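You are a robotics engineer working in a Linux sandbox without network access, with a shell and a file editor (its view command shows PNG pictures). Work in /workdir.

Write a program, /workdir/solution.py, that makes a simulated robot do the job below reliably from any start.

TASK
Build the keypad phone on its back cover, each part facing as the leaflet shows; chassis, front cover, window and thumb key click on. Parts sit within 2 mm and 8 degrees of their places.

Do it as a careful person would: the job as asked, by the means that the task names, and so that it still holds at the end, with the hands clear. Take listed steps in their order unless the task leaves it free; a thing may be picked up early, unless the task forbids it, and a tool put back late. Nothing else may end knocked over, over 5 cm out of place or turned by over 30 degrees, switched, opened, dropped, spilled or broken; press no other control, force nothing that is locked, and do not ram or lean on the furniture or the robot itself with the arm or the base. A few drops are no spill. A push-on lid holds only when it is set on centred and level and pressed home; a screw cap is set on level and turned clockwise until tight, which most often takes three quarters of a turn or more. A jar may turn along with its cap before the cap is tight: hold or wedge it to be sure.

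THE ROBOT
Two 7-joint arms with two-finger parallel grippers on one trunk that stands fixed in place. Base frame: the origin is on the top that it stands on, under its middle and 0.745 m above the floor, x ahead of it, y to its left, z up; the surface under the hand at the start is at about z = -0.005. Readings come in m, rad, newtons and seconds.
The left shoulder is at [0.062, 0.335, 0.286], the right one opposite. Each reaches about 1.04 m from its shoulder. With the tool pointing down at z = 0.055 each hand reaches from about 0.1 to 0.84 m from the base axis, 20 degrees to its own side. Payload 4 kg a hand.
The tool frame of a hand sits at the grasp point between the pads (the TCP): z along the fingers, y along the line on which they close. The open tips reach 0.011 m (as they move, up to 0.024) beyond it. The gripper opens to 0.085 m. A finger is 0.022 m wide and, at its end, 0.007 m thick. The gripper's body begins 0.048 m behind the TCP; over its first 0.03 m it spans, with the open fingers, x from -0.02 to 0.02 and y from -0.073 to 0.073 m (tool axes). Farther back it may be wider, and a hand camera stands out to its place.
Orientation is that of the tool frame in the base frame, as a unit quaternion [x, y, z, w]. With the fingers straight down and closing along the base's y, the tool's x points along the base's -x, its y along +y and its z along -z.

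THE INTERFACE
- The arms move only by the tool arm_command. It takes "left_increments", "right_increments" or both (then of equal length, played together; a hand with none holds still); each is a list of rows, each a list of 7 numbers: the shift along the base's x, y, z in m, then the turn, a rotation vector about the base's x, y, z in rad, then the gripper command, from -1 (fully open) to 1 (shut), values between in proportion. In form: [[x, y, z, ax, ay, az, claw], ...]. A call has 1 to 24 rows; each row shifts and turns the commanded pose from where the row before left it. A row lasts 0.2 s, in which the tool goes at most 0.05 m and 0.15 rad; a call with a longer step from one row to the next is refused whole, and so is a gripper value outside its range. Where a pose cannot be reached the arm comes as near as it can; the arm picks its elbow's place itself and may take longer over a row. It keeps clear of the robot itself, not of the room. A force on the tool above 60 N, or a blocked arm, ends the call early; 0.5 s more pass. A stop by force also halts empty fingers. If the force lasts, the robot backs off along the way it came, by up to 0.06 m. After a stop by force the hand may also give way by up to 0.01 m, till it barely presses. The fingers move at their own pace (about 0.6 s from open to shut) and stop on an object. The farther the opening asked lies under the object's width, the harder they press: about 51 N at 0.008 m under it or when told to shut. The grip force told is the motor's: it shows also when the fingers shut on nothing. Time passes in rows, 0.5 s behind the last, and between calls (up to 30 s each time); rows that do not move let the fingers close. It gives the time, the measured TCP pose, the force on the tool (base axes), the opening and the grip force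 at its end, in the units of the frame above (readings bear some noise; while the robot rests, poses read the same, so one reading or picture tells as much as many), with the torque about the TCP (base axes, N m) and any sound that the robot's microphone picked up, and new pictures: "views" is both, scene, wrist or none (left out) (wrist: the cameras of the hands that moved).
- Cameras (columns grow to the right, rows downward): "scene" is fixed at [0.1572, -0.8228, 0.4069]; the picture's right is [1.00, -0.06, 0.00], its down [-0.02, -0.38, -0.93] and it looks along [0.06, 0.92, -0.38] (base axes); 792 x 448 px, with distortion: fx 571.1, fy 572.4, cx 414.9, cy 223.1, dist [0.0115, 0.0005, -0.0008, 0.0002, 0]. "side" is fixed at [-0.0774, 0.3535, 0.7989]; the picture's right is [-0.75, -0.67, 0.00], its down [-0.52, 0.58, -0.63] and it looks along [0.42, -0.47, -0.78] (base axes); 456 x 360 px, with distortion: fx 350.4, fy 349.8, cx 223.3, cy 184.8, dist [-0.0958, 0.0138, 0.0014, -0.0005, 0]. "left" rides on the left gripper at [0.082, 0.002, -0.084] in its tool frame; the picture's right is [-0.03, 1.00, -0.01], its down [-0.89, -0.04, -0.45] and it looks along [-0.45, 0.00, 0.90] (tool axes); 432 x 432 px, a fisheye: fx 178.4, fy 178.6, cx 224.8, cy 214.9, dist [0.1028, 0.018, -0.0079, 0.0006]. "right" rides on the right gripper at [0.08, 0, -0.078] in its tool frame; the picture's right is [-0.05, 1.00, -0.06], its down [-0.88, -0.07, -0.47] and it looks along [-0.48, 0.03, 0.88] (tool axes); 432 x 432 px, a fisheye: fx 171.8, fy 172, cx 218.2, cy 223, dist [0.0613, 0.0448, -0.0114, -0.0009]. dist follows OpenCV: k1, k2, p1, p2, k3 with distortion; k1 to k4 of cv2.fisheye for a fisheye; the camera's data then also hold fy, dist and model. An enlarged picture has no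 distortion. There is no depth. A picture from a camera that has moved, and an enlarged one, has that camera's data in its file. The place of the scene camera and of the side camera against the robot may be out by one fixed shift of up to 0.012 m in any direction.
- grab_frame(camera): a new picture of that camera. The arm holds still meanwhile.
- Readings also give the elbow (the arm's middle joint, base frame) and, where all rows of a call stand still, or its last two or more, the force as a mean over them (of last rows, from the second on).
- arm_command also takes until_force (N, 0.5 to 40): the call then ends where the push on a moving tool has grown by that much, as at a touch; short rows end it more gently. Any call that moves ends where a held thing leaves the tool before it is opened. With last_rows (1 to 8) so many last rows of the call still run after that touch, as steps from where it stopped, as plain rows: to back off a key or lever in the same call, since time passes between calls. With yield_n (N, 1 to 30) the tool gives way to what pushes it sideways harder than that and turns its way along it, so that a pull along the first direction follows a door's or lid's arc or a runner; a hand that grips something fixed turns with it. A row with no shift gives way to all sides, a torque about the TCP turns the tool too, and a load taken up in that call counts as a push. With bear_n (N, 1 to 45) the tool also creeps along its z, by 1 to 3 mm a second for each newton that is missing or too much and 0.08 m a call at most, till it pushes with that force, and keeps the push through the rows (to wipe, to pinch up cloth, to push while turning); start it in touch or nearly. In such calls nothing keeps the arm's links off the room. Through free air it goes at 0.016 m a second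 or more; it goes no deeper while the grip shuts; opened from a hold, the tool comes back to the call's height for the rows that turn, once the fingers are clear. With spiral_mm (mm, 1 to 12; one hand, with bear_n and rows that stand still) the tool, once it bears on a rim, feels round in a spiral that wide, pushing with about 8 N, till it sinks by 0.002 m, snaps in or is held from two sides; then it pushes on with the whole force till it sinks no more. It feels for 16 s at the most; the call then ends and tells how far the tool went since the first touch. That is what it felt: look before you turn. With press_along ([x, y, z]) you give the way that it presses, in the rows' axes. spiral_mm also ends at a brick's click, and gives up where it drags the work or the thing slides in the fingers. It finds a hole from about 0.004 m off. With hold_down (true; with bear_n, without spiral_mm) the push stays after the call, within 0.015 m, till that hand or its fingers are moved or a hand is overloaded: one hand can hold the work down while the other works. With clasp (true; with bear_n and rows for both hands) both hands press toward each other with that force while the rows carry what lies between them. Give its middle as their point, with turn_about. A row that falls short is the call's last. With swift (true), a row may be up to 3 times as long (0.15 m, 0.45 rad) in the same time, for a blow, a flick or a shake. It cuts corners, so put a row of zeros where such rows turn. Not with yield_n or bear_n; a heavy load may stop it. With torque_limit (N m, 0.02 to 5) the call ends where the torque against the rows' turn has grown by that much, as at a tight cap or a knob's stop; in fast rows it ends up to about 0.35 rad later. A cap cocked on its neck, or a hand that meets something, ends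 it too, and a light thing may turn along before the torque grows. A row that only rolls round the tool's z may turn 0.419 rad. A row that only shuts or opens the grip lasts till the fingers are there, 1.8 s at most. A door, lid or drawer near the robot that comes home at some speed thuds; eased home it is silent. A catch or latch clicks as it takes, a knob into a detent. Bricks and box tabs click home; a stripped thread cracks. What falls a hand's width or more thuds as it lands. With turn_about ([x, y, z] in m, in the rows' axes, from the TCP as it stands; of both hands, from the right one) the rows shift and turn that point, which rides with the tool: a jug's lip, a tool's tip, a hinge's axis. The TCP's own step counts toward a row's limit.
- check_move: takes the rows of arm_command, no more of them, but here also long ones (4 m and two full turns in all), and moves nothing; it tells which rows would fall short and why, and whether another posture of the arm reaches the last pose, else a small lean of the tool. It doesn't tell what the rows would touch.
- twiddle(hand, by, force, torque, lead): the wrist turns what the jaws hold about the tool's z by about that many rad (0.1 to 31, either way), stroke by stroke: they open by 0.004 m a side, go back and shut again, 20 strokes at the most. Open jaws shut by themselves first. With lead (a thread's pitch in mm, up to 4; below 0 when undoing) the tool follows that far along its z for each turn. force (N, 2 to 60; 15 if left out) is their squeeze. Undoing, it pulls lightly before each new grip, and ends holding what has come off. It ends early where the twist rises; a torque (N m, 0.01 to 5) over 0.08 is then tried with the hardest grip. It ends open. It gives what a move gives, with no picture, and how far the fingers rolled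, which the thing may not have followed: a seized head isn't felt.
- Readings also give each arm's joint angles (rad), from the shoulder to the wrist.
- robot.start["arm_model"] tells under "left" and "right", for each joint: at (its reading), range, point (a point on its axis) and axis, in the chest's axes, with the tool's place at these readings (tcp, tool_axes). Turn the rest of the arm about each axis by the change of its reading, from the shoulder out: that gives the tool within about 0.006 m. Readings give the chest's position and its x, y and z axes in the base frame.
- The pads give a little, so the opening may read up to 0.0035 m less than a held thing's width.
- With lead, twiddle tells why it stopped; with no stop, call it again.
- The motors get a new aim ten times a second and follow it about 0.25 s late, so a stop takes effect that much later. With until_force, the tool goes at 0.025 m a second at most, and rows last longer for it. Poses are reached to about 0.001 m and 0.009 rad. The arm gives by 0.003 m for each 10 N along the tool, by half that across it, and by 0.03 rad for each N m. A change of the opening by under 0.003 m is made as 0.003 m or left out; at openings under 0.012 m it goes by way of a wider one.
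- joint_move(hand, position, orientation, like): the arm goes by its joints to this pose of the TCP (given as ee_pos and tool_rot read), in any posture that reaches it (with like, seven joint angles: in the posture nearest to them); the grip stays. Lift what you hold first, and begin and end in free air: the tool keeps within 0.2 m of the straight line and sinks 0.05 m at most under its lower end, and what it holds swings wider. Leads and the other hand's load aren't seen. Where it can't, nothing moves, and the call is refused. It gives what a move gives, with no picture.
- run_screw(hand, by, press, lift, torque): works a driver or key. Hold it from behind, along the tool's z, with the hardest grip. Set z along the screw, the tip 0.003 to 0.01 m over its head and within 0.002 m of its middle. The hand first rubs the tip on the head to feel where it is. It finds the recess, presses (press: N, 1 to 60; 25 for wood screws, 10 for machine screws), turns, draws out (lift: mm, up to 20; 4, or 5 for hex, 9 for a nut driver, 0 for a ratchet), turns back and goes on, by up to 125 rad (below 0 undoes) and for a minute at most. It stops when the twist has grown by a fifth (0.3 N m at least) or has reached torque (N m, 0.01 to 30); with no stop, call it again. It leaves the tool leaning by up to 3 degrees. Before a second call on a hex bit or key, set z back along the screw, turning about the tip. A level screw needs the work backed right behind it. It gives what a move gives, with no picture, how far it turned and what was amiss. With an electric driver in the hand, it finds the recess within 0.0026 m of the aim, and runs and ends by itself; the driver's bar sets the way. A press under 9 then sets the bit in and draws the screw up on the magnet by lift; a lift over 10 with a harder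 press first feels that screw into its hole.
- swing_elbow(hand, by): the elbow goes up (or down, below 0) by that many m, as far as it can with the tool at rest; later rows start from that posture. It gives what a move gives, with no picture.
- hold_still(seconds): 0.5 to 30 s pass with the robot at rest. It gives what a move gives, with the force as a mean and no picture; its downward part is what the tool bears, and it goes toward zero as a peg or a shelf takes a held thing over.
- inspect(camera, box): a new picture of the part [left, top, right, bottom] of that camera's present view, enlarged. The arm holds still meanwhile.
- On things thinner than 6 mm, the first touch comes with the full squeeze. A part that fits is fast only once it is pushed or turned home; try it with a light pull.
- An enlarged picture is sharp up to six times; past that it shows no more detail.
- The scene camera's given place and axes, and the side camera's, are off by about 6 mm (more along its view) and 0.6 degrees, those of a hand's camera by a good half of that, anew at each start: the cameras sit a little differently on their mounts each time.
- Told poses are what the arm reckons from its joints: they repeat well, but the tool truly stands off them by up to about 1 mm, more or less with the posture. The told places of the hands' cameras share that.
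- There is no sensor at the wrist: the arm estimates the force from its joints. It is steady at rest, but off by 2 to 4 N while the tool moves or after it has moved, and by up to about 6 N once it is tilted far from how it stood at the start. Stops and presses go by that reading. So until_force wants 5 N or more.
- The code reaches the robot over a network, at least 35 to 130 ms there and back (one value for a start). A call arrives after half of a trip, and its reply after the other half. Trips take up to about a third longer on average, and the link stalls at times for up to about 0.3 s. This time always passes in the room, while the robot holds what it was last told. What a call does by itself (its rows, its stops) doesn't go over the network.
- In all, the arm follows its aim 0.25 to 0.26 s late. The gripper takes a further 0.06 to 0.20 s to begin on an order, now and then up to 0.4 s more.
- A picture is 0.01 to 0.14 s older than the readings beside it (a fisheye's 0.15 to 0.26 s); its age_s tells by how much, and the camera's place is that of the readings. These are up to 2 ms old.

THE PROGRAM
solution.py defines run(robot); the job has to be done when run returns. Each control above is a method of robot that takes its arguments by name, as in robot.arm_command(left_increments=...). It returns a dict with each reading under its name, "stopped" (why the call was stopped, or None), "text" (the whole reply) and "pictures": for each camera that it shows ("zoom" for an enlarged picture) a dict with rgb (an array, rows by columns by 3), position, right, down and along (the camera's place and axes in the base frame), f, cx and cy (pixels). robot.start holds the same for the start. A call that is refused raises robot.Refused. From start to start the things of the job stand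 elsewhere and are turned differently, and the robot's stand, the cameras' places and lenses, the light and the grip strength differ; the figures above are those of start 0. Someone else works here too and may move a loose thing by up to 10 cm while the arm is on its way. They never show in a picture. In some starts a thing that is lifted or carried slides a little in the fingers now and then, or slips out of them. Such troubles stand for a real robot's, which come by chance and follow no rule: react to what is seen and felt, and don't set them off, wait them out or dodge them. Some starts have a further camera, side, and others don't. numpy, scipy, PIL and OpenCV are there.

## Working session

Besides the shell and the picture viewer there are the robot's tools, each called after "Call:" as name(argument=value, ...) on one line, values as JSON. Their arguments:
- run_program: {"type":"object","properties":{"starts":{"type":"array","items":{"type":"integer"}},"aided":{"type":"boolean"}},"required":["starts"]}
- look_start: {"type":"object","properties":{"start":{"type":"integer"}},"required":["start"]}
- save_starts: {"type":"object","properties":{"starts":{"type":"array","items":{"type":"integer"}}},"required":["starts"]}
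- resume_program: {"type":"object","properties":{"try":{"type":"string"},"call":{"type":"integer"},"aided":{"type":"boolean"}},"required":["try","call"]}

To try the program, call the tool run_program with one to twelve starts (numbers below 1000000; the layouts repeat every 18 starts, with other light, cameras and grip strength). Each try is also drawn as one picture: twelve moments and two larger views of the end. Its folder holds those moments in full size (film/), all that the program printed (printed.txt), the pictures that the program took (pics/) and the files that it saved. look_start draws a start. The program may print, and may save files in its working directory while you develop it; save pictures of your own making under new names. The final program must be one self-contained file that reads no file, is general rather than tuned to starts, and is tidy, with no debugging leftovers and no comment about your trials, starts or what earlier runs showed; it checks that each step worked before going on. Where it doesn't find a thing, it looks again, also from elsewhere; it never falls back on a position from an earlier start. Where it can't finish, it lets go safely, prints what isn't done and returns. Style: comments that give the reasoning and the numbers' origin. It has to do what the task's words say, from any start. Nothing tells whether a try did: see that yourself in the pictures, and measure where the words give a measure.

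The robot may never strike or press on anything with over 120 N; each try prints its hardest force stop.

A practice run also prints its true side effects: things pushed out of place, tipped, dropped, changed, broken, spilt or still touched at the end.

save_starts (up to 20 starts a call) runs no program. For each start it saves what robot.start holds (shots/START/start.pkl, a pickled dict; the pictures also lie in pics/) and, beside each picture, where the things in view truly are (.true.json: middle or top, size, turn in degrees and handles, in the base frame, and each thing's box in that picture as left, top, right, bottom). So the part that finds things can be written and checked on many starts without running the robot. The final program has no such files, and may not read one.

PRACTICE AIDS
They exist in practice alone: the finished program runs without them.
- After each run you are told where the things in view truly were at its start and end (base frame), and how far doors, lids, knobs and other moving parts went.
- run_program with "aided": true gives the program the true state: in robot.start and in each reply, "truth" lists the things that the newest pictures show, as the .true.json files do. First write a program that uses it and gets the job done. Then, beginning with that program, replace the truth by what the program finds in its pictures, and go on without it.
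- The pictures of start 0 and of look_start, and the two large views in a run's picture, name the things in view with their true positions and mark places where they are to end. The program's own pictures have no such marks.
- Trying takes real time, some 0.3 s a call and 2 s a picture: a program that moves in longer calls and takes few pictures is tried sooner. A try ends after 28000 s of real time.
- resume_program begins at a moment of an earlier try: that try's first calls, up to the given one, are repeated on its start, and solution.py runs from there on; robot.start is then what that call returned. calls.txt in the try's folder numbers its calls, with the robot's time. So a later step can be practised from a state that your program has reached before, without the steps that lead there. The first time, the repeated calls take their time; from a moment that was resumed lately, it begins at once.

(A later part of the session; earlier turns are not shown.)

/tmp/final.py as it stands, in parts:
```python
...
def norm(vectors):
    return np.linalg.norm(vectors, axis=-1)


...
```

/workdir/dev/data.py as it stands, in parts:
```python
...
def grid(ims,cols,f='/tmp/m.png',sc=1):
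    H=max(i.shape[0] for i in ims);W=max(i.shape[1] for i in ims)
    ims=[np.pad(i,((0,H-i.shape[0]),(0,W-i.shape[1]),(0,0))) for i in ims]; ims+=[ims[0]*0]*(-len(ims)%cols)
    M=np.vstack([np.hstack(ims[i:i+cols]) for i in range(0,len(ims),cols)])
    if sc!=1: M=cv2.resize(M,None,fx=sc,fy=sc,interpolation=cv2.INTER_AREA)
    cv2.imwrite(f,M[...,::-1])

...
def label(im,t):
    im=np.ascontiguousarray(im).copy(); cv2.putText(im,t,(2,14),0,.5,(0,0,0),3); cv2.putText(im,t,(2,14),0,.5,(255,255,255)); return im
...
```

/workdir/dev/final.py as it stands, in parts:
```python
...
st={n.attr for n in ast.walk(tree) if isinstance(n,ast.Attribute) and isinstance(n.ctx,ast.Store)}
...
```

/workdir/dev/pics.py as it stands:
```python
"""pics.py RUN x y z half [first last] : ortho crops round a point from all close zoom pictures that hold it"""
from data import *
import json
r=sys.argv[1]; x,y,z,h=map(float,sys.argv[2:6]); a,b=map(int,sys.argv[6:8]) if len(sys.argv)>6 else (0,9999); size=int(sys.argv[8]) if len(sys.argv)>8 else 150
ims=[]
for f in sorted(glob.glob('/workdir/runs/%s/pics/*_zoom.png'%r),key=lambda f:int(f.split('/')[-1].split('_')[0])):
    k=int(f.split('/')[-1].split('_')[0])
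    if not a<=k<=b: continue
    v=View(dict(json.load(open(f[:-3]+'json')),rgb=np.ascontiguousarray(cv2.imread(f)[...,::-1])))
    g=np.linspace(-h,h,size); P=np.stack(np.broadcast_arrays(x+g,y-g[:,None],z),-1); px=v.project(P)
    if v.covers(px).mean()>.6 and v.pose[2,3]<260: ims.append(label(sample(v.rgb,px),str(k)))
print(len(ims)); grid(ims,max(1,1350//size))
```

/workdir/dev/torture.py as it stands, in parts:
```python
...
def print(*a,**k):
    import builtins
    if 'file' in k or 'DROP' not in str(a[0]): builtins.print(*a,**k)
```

View /tmp/m.png

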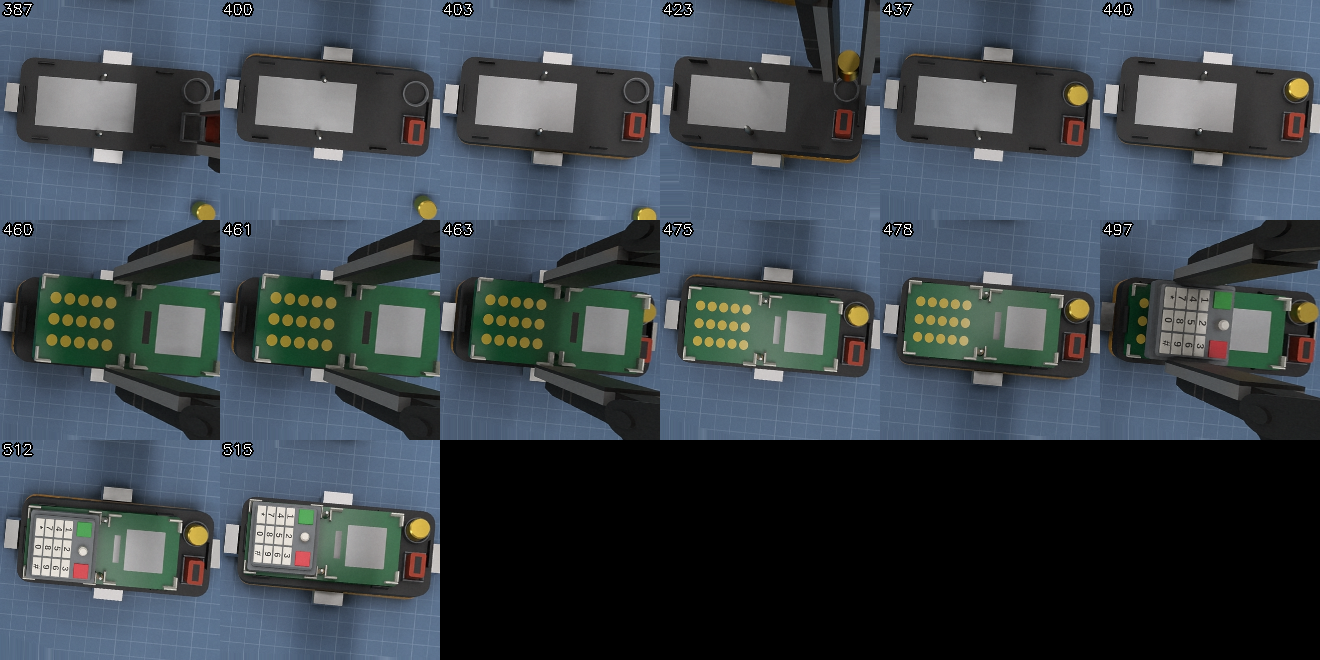

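```bash
cd /workdir && ls runs/039_start1039/pics/*_zoom.png | sed 's/.*\///; s/_zoom.png//' | sort -n | awk '$1>=475 && $1<=610' | tr '\n' ' '; echo; sed -n '425,490p' runs/039_start1039/calls.txt | awk '{printf "%s:%s ",$1,substr($4,1,3)} END{print ""}'; dev/py dev/pics.py 039_start1039 196 5 14 58 470 570 330
```

```text
475 478 481 485 488 496 497 499 512 515 518 522 532 541 542 544 557 561 565 568 571 580 581 584 592 595 604 607 610 
425:arm 426:arm 427:arm 428:arm 429:arm 430:arm 431:arm 432:arm 433:che 434:arm 435:ins 436:che 437:arm 438:ins 439:che 440:arm 441:ins 442:che 443:arm 444:ins 445:che 446:arm 447:ins 448:arm 449:arm 450:arm 451:arm 452:arm 453:che 454:arm 455:ins 456:ins 457:arm 458:ins 459:arm 460:arm 461:arm 462:arm 463:arm 464:arm 465:arm 466:arm 467:arm 468:che 469:arm 470:ins 471:che 472:arm 473:ins 474:che 475:arm 476:ins 477:che 478:arm 479:arm 480:ins 481:swi 482:che 483:che 484:che 485:che 486:arm 487:arm 488:arm 489:arm 490:ins 
14
```

View /tmp/m.png

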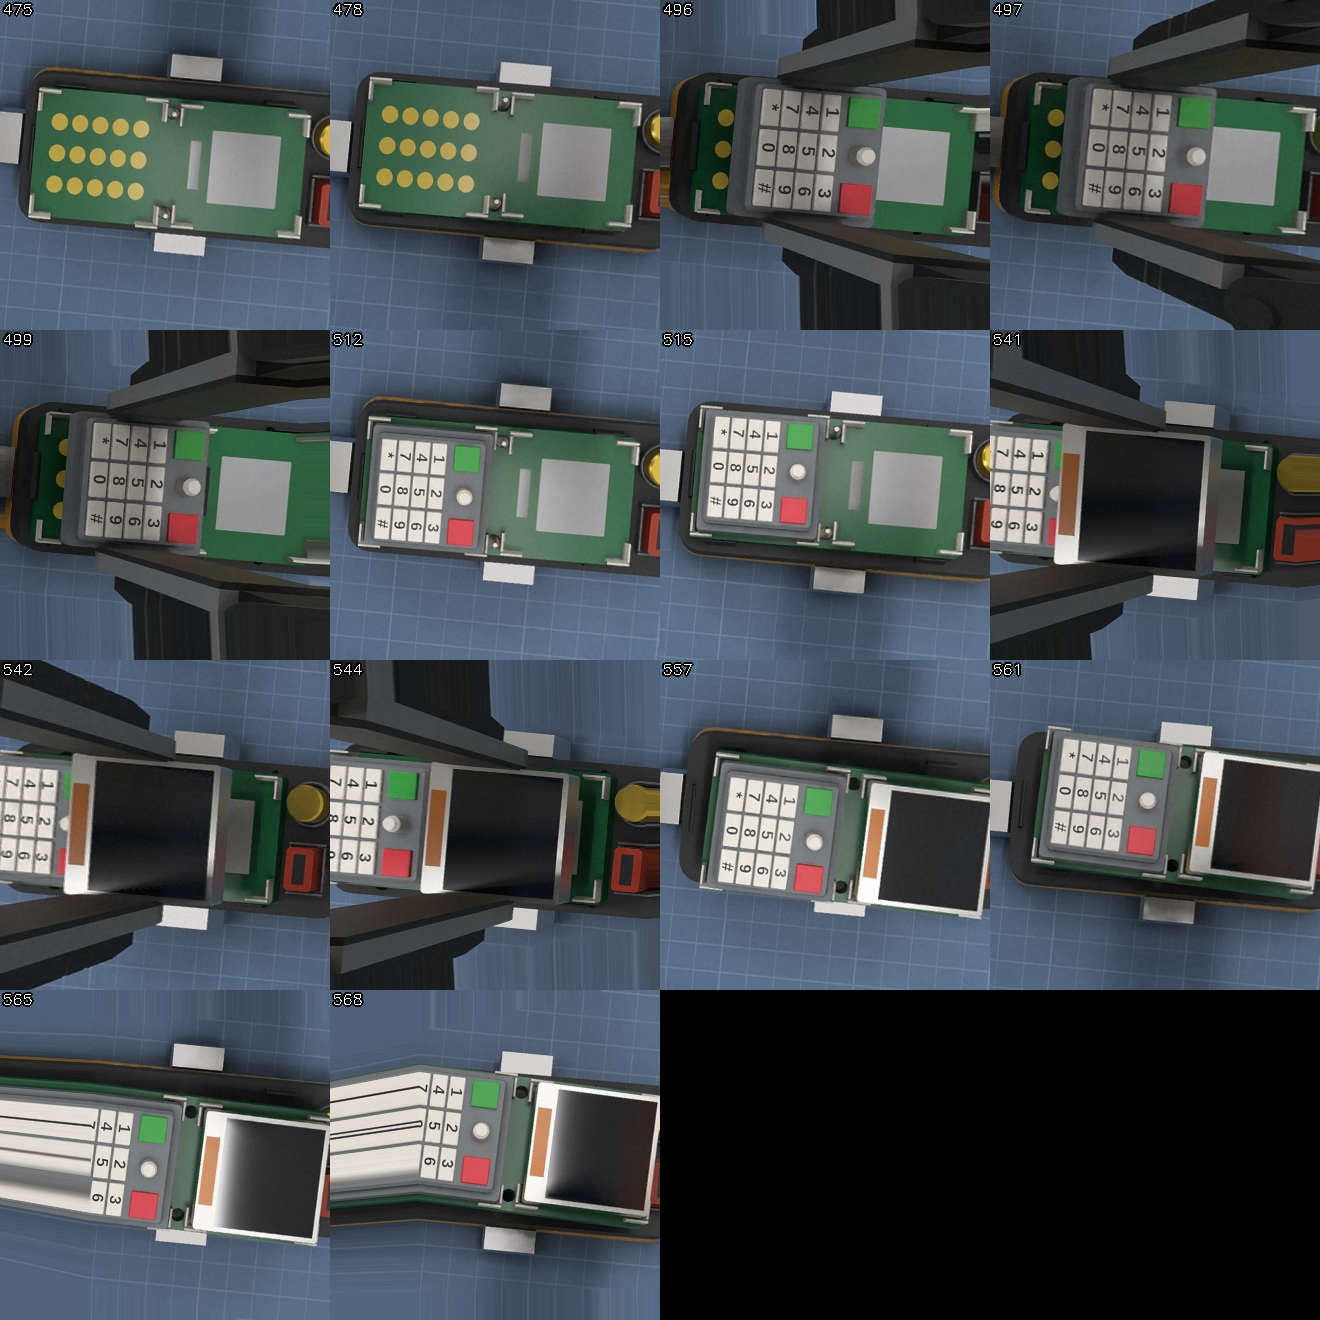

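```bash
cd /workdir; sed -n '528,553p' runs/039_start1039/calls.txt | awk '{printf "%s:%s(%s) ",$1,substr($4,1,3),$2} END{print ""}'; cat > dev/exp_head.py <<'EOF'
import numpy as np
from scipy.spatial.transform import Rotation
np.set_printoptions(precision=1,suppress=True,linewidth=200)
class X:
    def __init__(s,robot,watch):
        s.r=robot; st=robot.start; s.watch=watch; s.side=min(('left','right'),key=lambda k:st[k+'_ee_pos'][2]); s.show('start',st)
        s.R=Rotation.from_quat(st[s.side+'_tool_rot']).as_matrix(); print(s.side,'z axis',(100*s.R[:,2]).round(),'y axis',(100*s.R[:,1]).round(),st[s.side+'_joint angles'])
    def show(s,t,rep):
        s.p=1000*np.array(rep[s.side+'_ee_pos']); s.gap=1000*rep[s.side+'_finger_gap']; s.f=np.array(rep[s.side+'_ft_force']); T=rep.get('truth') or []
        T=T.values() if isinstance(T,dict) else T
        if t=='one': print(str(list(T)[:1])[:400])
        print(t,s.p,s.f,'%.1f'%s.gap,rep[s.side+'_grip_force'],rep.get('heard') or '',rep['stopped'] or '',*['%s %s'%(w[:3],1000*np.array(o.get('centre',o.get('middle')))) for w in s.watch for o in T if w in str(o.get('name'))])
    def go(s,t,d,op,pace=2,rest=1,views='both'):
        d=np.array(d,float); n=max(1,int(np.ceil(np.linalg.norm(d)/pace))); c=1-2*op/85
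        s.show(t,s.r.arm_command(**{s.side+'_increments':[[*(d/n/1000).tolist(),0,0,0,c]]*n+[[0]*6+[c]]*rest},**({'views':views} if views else {})))
    def lower(s,w,lag=3.5):
        z=s.p[2]; last=0
        for depth in (6,8,10,12,14):
            s.go('down%d'%depth,(0,0,last-depth),w-3); last=depth; behind=depth-(z-s.p[2])
            if behind>=lag: break
        s.go('ease',(0,0,max(0,round(behind-1))),w-3)
EOF
cat dev/exp_head.py > solution.py; cat >> solution.py <<'EOF'
def run(robot):
    x=X(robot,['board','screen module']); w=37.4
    x.lower(w); x.go('open',(0,0,0),w+4,rest=3)
    d=np.array([0,0,8])-8*x.R[:,2]
    for k in range(4): x.go('up',d/4,w+4,4,0)
    x.go('one',(0,0,20),w+4,40)
EOF
```

```text
528:arm(693.1) 529:arm(694.1) 530:arm(695.3) 531:arm(696.9) 532:arm(698.0) 533:arm(698.8) 534:che(698.9) 535:arm(700.7) 536:ins(700.8) 537:ins(701.3) 538:arm(702.8) 539:arm(704.0) 540:ins(704.1) 541:arm(705.8) 542:arm(707.0) 543:arm(708.9) 544:arm(710.3) 545:arm(711.1) 546:che(711.2) 547:arm(713.7) 548:ins(713.8) 549:che(713.9) 550:arm(716.3) 551:ins(716.4) 552:che(718.1) 553:arm(720.7) 
```

Call:
resume_program(try="039_start1039", call=538, aided=true)

```text
start 1039: the program ran to its end; ended at 711 s after 8 calls; force stops 0; side effects: none; picture: runs/040_start1039/film.png
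truly, at the start (base frame, m): phone battery middle [0.293, 0.098, 0.011], turned -91.0 degrees; loudspeaker middle [0.175, 0.18, 0.004], turned -67.0 degrees; camera module middle [0.314, 0.233, 0.011], turned -96.0 degrees; buzzer motor middle [0.264, -0.064, 0.003], turned -110.0 degrees; earpiece middle [0.253, -0.181, 0.003], turned -71.0 degrees; main board middle [0.159, -0.105, 0.01], turned -90.0 degrees; screen module middle [0.132, -0.25, 0.01], turned -93.0 degrees; keypad middle [0.209, -0.176, 0.012], turned -103.0 degrees; chassis middle [0.213, 0.309, 0.006], turned 146.0 degrees; front cover middle [0.176, 0.088, 0.006], turned -103.0 degrees; screen window middle [0.14, -0.177, 0.009], turned -88.0 degrees; thumb key middle [0.257, -0.252, 0.003], turned 4.0 degrees; keypad phone leaflet middle [0.476, 0.02, 0.119], turned -90.0 degrees; back cover middle [0.203, 0.005, 0.004], turned -96.0 degrees
truly, at the end (base frame, m): phone battery middle [0.177, 0.007, 0.006], turned -96.0 degrees; loudspeaker middle [0.223, 0.003, 0.006], turned -68.0 degrees; camera module middle [0.247, 0.0, 0.006], turned -96.0 degrees; buzzer motor middle [0.251, 0.014, 0.016], turned -21.0 degrees; earpiece middle [0.249, -0.009, 0.016], turned -94.0 degrees; main board middle [0.199, 0.005, 0.022], turned -96.0 degrees; screen module middle [0.217, 0.003, 0.025], turned -96.0 degrees; keypad middle [0.175, 0.007, 0.027], turned -96.0 degrees; chassis middle [0.203, 0.005, 0.012], turned -95.0 degrees; front cover middle [0.17, 0.117, 0.006], turned -103.0 degrees; screen window middle [0.14, -0.177, 0.009], turned -88.0 degrees; thumb key middle [0.257, -0.252, 0.003], turned 4.0 degrees; back cover middle [0.203, 0.005, 0.004], turned -96.0 degrees; keypad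 phone leaflet middle [0.476, 0.02, 0.119], turned -90.0 degrees; blue small plug middle [0.195, 0.437, 0.001], turned -168.0 degrees; green round plug middle [0.258, 0.444, 0.002], turned 174.0 degrees
start [217.8   3.5  47.3] [-1.   2.1 -1.8] 38.4 18.2   boa [199.   4.  22.] scr [217.   3.  27.]
left z axis [   0.   -1. -100.] y axis [  9. 100.  -1.] [0.88, 0.597, -0.325, 2.124, 0.407, 0.471, 1.712]
down6 [218.4   2.8  46.5] [-1.1  2.4 10.4] 38.4 18.1   boa [199.   4.  21.] scr [217.   3.  26.]
ease [218.    3.3  46.8] [-0.5  1.8  0.7] 38.4 17.9   boa [199.   4.  22.] scr [217.   3.  26.]
open [217.7   3.6  45.4] [-1.1  1.5 -1.4] 41.7 0.1   boa [199.   5.  22.] scr [217.   3.  25.]
up [217.7   3.6  49.1] [-0.8  2.4 -1.9] 41.7 0.0   boa [199.   5.  22.] scr [217.   3.  25.]
up [217.9   3.9  53.1] [-0.3  2.3 -1.2] 41.7 0.0   boa [199.   5.  22.] scr [217.   3.  25.]
up [218.    3.7  57.5] [ 0.6  2.8 -1.6] 41.7 0.1   boa [199.   5.  22.] scr [217.   3.  25.]
up [217.4   4.2  61.8] [ 0.1  2.5 -2.1] 41.7 0.1   boa [199.   5.  22.] scr [217.   3.  25.]
[{'name': 'phone battery', 'centre': [0.177, 0.007, 0.006], 'size': [0.036, 0.055, 0.008], 'yaw': -96.0, 'tilt': 0, 'foot_top_z': [0.002, 0.01]}]
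one [218.1   4.1  81.4] [ 0.7  0.2 -0.8] 41.7 0.1   boa [199.   5.  22.] scr [217.   3.  25.]
```

```bash
cd /workdir && cat > dev/map.py <<'EOF'
import sys,glob
r=sys.argv[1]; a,b=map(int,sys.argv[2:4])
P=iter(sorted(int(f.split('/')[-1].split('_')[0]) for f in glob.glob('/workdir/runs/%s/pics/*_zoom.png'%r))); k=0; t0=0
for l in open('/workdir/runs/%s/calls.txt'%r):
    w=l.split()
    if w[3]=='inspect': k=next(P)
    if a<=k<b or k==b and w[3]=='inspect': print('%s:%s'%(w[0],'PIC%d'%k if w[3]=='inspect' else w[3][:3]+'%.1f'%(float(w[1])-t0)),end=' ')
    t0=float(w[1])
print()
EOF
python3 dev/map.py 039_start1039 499 557;  python3 dev/map.py 039_start1038 577 709
```

```text
458:PIC499 459:arm2.0 460:arm1.0 461:arm1.0 462:arm1.1 463:arm1.0 464:arm1.2 465:arm1.8 466:arm1.4 467:arm1.0 468:che0.1 469:arm2.9 470:PIC512 471:che0.1 472:arm2.4 473:PIC515 474:che1.5 475:arm2.8 476:PIC518 477:che0.1 478:arm5.5 479:arm1.6 480:PIC522 481:swi3.2 482:che0.2 483:che0.1 484:che0.2 485:che0.1 486:arm5.8 487:arm1.0 488:arm1.2 489:arm1.2 490:PIC532 491:arm1.6 492:arm1.2 493:arm1.6 494:arm1.0 495:arm1.2 496:che0.1 497:arm4.8 498:PIC541 499:PIC542 500:arm1.5 501:PIC544 502:arm1.8 503:arm1.0 504:arm1.0 505:arm1.0 506:arm1.0 507:arm1.2 508:arm1.8 509:arm1.5 510:arm0.8 511:che0.1 512:arm5.8 513:arm1.8 514:PIC557 
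530:PIC577 531:arm2.2 532:arm1.0 533:arm1.0 534:arm1.0 535:arm1.3 536:arm1.6 537:arm1.5 538:arm0.8 539:che0.1 540:arm5.7 541:arm1.6 542:PIC589 543:che0.1 544:arm2.5 545:PIC592 546:che1.4 547:arm2.8 548:arm1.7 549:arm1.2 550:arm1.3 551:arm1.2 552:arm1.6 553:arm0.9 554:che0.2 555:arm2.6 556:PIC604 557:che0.2 558:arm2.4 559:PIC607 560:che1.5 561:arm5.5 562:arm5.4 563:arm1.7 564:PIC612 565:swi2.2 566:che0.2 567:arm5.4 568:arm1.6 569:PIC617 570:che0.9 571:arm6.0 572:arm1.6 573:arm1.3 574:arm1.2 575:PIC624 576:arm1.6 577:arm1.1 578:arm1.6 579:arm1.1 580:arm1.2 581:che0.2 582:arm5.4 583:arm5.5 584:arm1.6 585:PIC634 586:PIC635 587:arm1.7 588:PIC637 589:arm1.8 590:arm1.1 591:arm1.0 592:arm1.0 593:arm1.7 594:arm1.4 595:arm0.9 596:swi2.4 597:che0.1 598:arm2.5 599:PIC648 600:che0.2 601:arm2.4 602:PIC651 603:che1.2 604:arm2.9 605:arm1.6 606:arm1.2 607:arm1.3 608:arm1.3 609:arm1.6 610:arm0.8 611:che0.2 612:arm2.7 613:PIC663 614:che0.2 615:arm2.5 616:PIC666 617:che1.7 618:arm5.4 619:arm1.7 620:PIC670 621:che0.2 622:arm5.4 623:arm1.7 624:PIC674 625:swi3.4 626:che0.2 627:arm5.8 628:arm4.9 629:arm1.2 630:PIC680 631:arm1.6 632:arm1.1 633:arm2.2 634:arm1.1 635:arm1.4 636:swi2.6 637:che0.1 638:arm4.1 639:PIC690 640:PIC691 641:arm1.7 642:arm1.2 643:PIC694 644:arm1.8 645:arm1.1 646:arm1.0 647:arm1.1 648:arm1.0 649:arm1.4 650:arm1.6 651:arm1.4 652:arm0.9 653:che0.1 654:arm3.0 655:PIC706 656:che0.2 657:arm2.4 658:PIC709 
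```

```bash
cd /workdir && cat dev/exp_head.py > solution.py; cat >> solution.py <<'EOF'
def run(robot):
    x=X(robot,['board','screen module']); w=38.3
    x.lower(w); x.go('open',(0,0,0),w+4,rest=3)
    d=np.array([0,0,8])-8*x.R[:,2]
    for k in range(4): x.go('up',d/4,w+4,4,0)
    x.go('top',(0,0,20),w+4,40)
EOF
```

```text
(no output)
```

Call:
resume_program(try="039_start1039", call=500, aided=true)

```text
start 1039: the program ran to its end; ended at 670 s after 12 calls; force stops 0; side effects: none; picture: runs/041_start1039/film.png
truly, at the start (base frame, m): phone battery middle [0.293, 0.098, 0.011], turned -91.0 degrees; loudspeaker middle [0.175, 0.18, 0.004], turned -67.0 degrees; camera module middle [0.314, 0.233, 0.011], turned -96.0 degrees; buzzer motor middle [0.264, -0.064, 0.003], turned -110.0 degrees; earpiece middle [0.253, -0.181, 0.003], turned -71.0 degrees; main board middle [0.159, -0.105, 0.01], turned -90.0 degrees; screen module middle [0.132, -0.25, 0.01], turned -93.0 degrees; keypad middle [0.209, -0.176, 0.012], turned -103.0 degrees; chassis middle [0.213, 0.309, 0.006], turned 146.0 degrees; front cover middle [0.176, 0.088, 0.006], turned -103.0 degrees; screen window middle [0.14, -0.177, 0.009], turned -88.0 degrees; thumb key middle [0.257, -0.252, 0.003], turned 4.0 degrees; keypad phone leaflet middle [0.476, 0.02, 0.119], turned -90.0 degrees; back cover middle [0.203, 0.005, 0.004], turned -96.0 degrees
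truly, at the end (base frame, m): phone battery middle [0.178, 0.007, 0.006], turned -96.0 degrees; loudspeaker middle [0.223, 0.003, 0.006], turned -68.0 degrees; camera module middle [0.247, 0.0, 0.006], turned -96.0 degrees; buzzer motor middle [0.252, 0.014, 0.016], turned -24.0 degrees; earpiece middle [0.249, -0.009, 0.016], turned -94.0 degrees; main board middle [0.198, 0.004, 0.021], turned -96.0 degrees; screen module middle [0.223, 0.002, 0.022], turned -96.0 degrees; keypad middle [0.175, 0.007, 0.028], turned -96.0 degrees; chassis middle [0.203, 0.005, 0.012], turned -95.0 degrees; front cover middle [0.17, 0.117, 0.006], turned -103.0 degrees; screen window middle [0.14, -0.177, 0.009], turned -88.0 degrees; thumb key middle [0.257, -0.252, 0.003], turned 4.0 degrees; back cover middle [0.203, 0.005, 0.004], turned -96.0 degrees; keypad phone leaflet middle [0.476, 0.02, 0.119], turned -90.0 degrees; blue small plug middle [0.195, 0.437, 0.001], turned -168.0 degrees; green round plug middle [0.258, 0.444, 0.002], turned 174.0 degrees
start [215.6   3.8  47.9] [ 1.1  0.1 -1.4] 38.4 18.5   boa [194.   5.  15.] scr [218.   3.  26.]
left z axis [-18.   1. -98.] y axis [  -9. -100.    1.] [0.937, 0.618, -0.087, 2.037, -0.166, 0.599, -0.778]
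down6 [215.8   3.7  42.4] [-0.8  0.9 -2.1] 38.4 17.9   boa [194.   5.  15.] scr [218.   3.  21.]
down8 [215.8   3.9  40. ] [ 0.   0.9 -0.6] 38.4 17.5   boa [194.   5.  15.] scr [218.   3.  19.]
down10 [216.1   3.6  39.4] [0.5 1.4 2.1] 38.4 18.3   boa [194.   5.  15.] scr [218.   3.  18.]
down12 [216.2   3.5  39.1] [-0.2  2.3  6. ] 38.4 18.0   boa [194.   5.  15.] scr [218.   3.  18.]
down14 [216.2   3.5  39.1] [-0.6  3.2 11.3] 38.4 18.2   boa [194.   5.  15.] scr [218.   3.  18.]
ease [216.2   3.5  39.3] [0.2 1.6 2.1] 38.4 17.5   boa [194.   5.  15.] scr [218.   3.  18.]
open [215.4   3.7  38.4] [ 0.9  0.9 -1. ] 43.1 1.9   boa [193.   5.  15.] scr [218.   3.  18.]
up [215.9   3.7  41.9] [ 0.4  1.5 -1.6] 43.1 2.1   boa [194.   5.  18.] scr [218.   3.  21.]
up [215.8   3.6  46.2] [-1.5  1.7 -3. ] 43.1 2.3   boa [194.   5.  20.] scr [218.   3.  25.]
up [217.6   3.1  50.4] [ 1.5  0.6 -1.3] 43.1 1.9   boa [196.   5.  23.] scr [219.   2.  29.]
up [217.5   3.4  54.4] [ 0.6  0.  -2.4] 43.1 2.6   boa [196.   5.  25.] scr [219.   2.  33.]
top [217.    3.1  75. ] [ 0.2  1.6 -2.3] 42.3 0.1   boa [198.   4.  21.] scr [223.   2.  22.]
```

```bash
cd /workdir; cat dev/exp_head.py > solution.py; cat >> solution.py <<'EOF'
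def run(robot):
    x=X(robot,['earpiece','buzzer','front cover','chassis']); idle=x.f
    for k in range(3):
        push=x.f-idle; x.go('press',(*0.15*push[:2],-7 if k==0 else -3),0)
    x.go('top',(0,0,23),0,6,0)
EOF
```

```text
(no output)
```

Call:
resume_program(try="039_start1038", call=547, aided=true)

```text
start 1038: the program ran to its end; ended at 801 s after 4 calls; force stops 0; side effects: the hand isn't clear of kp front; picture: runs/042_start1038/film.png
truly, at the start (base frame, m): phone battery middle [0.173, 0.164, 0.005], turned -44.0 degrees; loudspeaker middle [0.138, 0.197, -0.002], turned -33.0 degrees; camera module middle [0.074, 0.252, 0.005], turned -46.0 degrees; buzzer motor middle [0.272, 0.035, -0.002], turned -60.0 degrees; earpiece middle [0.298, 0.007, -0.002], turned -46.0 degrees; main board middle [0.254, -0.073, 0.004], turned -59.0 degrees; screen module middle [0.277, -0.138, 0.003], turned -43.0 degrees; keypad middle [0.329, -0.102, 0.006], turned -46.0 degrees; chassis middle [0.029, 0.183, 0.001], turned -35.0 degrees; front cover middle [0.1, 0.087, 0.0], turned -52.0 degrees; screen window middle [0.312, -0.212, 0.003], turned -48.0 degrees; thumb key middle [0.368, -0.035, -0.003], turned 70.0 degrees; keypad phone leaflet middle [0.409, 0.177, 0.132], turned -44.0 degrees; back cover middle [0.176, 0.019, -0.002], turned -46.0 degrees
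truly, at the end (base frame, m): phone battery middle [0.158, 0.002, 0.0], turned -46.0 degrees; loudspeaker middle [0.19, 0.034, 0.0], turned 9.0 degrees; camera module middle [0.208, 0.05, 0.0], turned -47.0 degrees; buzzer motor middle [0.201, 0.062, 0.01], turned 9.0 degrees; earpiece middle [0.209, 0.049, 0.012], turned -48.0 degrees; main board middle [0.169, 0.013, 0.009], turned -46.0 degrees; screen module middle [0.186, 0.03, 0.012], turned -46.0 degrees; keypad middle [0.152, -0.004, 0.015], turned -46.0 degrees; chassis middle [0.176, 0.019, 0.007], turned -46.0 degrees; front cover middle [0.176, 0.02, 0.014], turned -46.0 degrees; screen window middle [0.312, -0.212, 0.003], turned -48.0 degrees; thumb key middle [0.368, -0.035, -0.003], turned 70.0 degrees; back cover middle [0.176, 0.019, -0.002], turned -46.0 degrees; keypad phone leaflet middle [0.409, 0.177, 0.132], turned -44.0 degrees; green round plug middle [-0.124, 0.345, -0.004], turned -136.0 degrees
start [171.6  14.9  49. ] [ 1.4 -1.  -1.2] 0.0 19.0   ear [209.  49.  12.] buz [201.  62.  10.] fro [176.  19.  14.] cha [176.  19.   7.]
right z axis [  -0.   -0. -100.] y axis [-69.  72.   0.] [0.969, 0.607, -0.389, 2.114, 0.464, 0.503, 2.199]
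press [171.7  15.3  43. ] [ 0.6 -0.4  3.5] 0.0 14.9   ear [209.  49.  12.] buz [201.  62.  10.] fro [176.  20.  13.] cha [176.  19.   6.]
press [171.6  15.5  42.7] [ 1.5 -1.4 10.1] 0.0 15.1   ear [209.  49.  12.] buz [201.  62.  10.] fro [176.  20.  13.] cha [176.  20.   6.]
press [171.7  15.7  42.5] [ 1.5 -2.4 15.5] 0.0 15.2   ear [209.  49.  12.] buz [201.  62.  10.] fro [176.  20.  13.] cha [176.  20.   6.]
top [171.8  14.7  60. ] [ 0.5  0.6 -0.3] 0.0 19.4   ear [209.  49.  12.] buz [201.  62.  10.] fro [176.  20.  14.] cha [176.  19.   7.]
```

```bash
cd /workdir; python3 dev/map.py 039_start1038 547 577; cat dev/exp_head.py > solution.py; cat >> solution.py <<'EOF'
def run(robot):
    x=X(robot,['earpiece','front cover','chassis']); w=x.gap+.3
    x.lower(w); x.go('open',(0,0,0),w+4,rest=3)
    x.go('up',np.array([0,0,8])-8*x.R[:,2],w+4,4,0)
EOF
cat > /tmp/v.py <<'EOF'
from data import *
grid([label(cv2.imread('/workdir/runs/039_start1038/pics/%d_zoom.png'%k)[...,::-1],str(k)) for k in (550,571,577)],3)
EOF
dev/py /tmp/v.py
```

```text
501:PIC547 502:che0.2 503:arm2.4 504:PIC550 505:che1.8 506:arm3.3 507:PIC553 508:che0.2 509:arm2.4 510:PIC556 511:che3.8 512:arm5.7 513:arm1.6 514:arm1.2 515:arm1.4 516:PIC562 517:arm1.9 518:arm1.0 519:arm1.6 520:arm1.1 521:arm1.4 522:che0.2 523:arm2.9 524:PIC571 525:PIC572 526:arm1.7 527:arm1.3 528:arm1.2 529:arm1.2 530:PIC577 
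```

Call:
resume_program(try="039_start1038", call=529, aided=true)

```text
start 1038: the program ran to its end; ended at 780 s after 7 calls; force stops 0; side effects: the hand isn't clear of kp chassis; picture: runs/043_start1038/film.png
truly, at the start (base frame, m): phone battery middle [0.173, 0.164, 0.005], turned -44.0 degrees; loudspeaker middle [0.138, 0.197, -0.002], turned -33.0 degrees; camera module middle [0.074, 0.252, 0.005], turned -46.0 degrees; buzzer motor middle [0.272, 0.035, -0.002], turned -60.0 degrees; earpiece middle [0.298, 0.007, -0.002], turned -46.0 degrees; main board middle [0.254, -0.073, 0.004], turned -59.0 degrees; screen module middle [0.277, -0.138, 0.003], turned -43.0 degrees; keypad middle [0.329, -0.102, 0.006], turned -46.0 degrees; chassis middle [0.029, 0.183, 0.001], turned -35.0 degrees; front cover middle [0.1, 0.087, 0.0], turned -52.0 degrees; screen window middle [0.312, -0.212, 0.003], turned -48.0 degrees; thumb key middle [0.368, -0.035, -0.003], turned 70.0 degrees; keypad phone leaflet middle [0.409, 0.177, 0.132], turned -44.0 degrees; back cover middle [0.176, 0.019, -0.002], turned -46.0 degrees
truly, at the end (base frame, m): phone battery middle [0.157, 0.002, 0.0], turned -46.0 degrees; loudspeaker middle [0.19, 0.034, 0.0], turned 9.0 degrees; camera module middle [0.208, 0.051, 0.0], turned -45.0 degrees; buzzer motor middle [0.201, 0.062, 0.01], turned 23.0 degrees; earpiece middle [0.216, 0.046, 0.01], turned -45.0 degrees; main board middle [0.169, 0.013, 0.009], turned -46.0 degrees; screen module middle [0.186, 0.03, 0.012], turned -46.0 degrees; keypad middle [0.151, -0.004, 0.015], turned -46.0 degrees; chassis middle [0.176, 0.019, 0.007], turned -46.0 degrees; front cover middle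 [0.176, 0.02, 0.014], turned -47.0 degrees; screen window middle [0.312, -0.212, 0.003], turned -48.0 degrees; thumb key middle [0.368, -0.035, -0.003], turned 70.0 degrees; back cover middle [0.176, 0.019, -0.002], turned -46.0 degrees; keypad phone leaflet middle [0.409, 0.177, 0.132], turned -44.0 degrees; green round plug middle [-0.124, 0.345, -0.004], turned -136.0 degrees
start [174.9  19.5  39.2] [ 1.9  0.  -0.1] 52.8 19.1   ear [217.  46.  10.] fro [175.  20.  22.] cha [176.  20.   7.]
right z axis [   0.    0. -100.] y axis [ 69. -72.   0.] [1.527, 0.613, 0.379, 2.126, -0.475, 0.48, -0.024]
down6 [174.2  19.3  33.9] [-0.1  0.6  0.1] 52.8 19.2   ear [217.  46.  10.] fro [174.  20.  16.] cha [176.  20.   7.]
down8 [175.1  19.2  31.6] [ 2.4  0.2 -0.4] 52.8 19.4   ear [217.  46.  10.] fro [175.  20.  14.] cha [176.  20.   7.]
down10 [175.1  19.1  31.1] [ 2.4 -0.1  4.2] 52.8 19.8   ear [217.  46.  10.] fro [175.  20.  14.] cha [176.  20.   6.]
down12 [175.3  19.1  30.8] [ 2.5 -0.5  6.9] 52.8 19.5   ear [216.  46.  10.] fro [175.  20.  13.] cha [176.  20.   6.]
ease [175.2  19.1  30.9] [2.4 0.4 2.4] 52.8 19.4   ear [216.  46.  10.] fro [175.  20.  14.] cha [176.  20.   6.]
open [175.3  19.   31. ] [ 0.7  1.1 -0.3] 57.3 0.1   ear [216.  46.  10.] fro [176.  20.  14.] cha [176.  19.   7.]
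up [174.4  18.6  46.7] [ 1.4  0.1 -0.7] 57.3 0.1   ear [216.  46.  10.] fro [176.  20.  14.] cha [176.  19.   7.]
```

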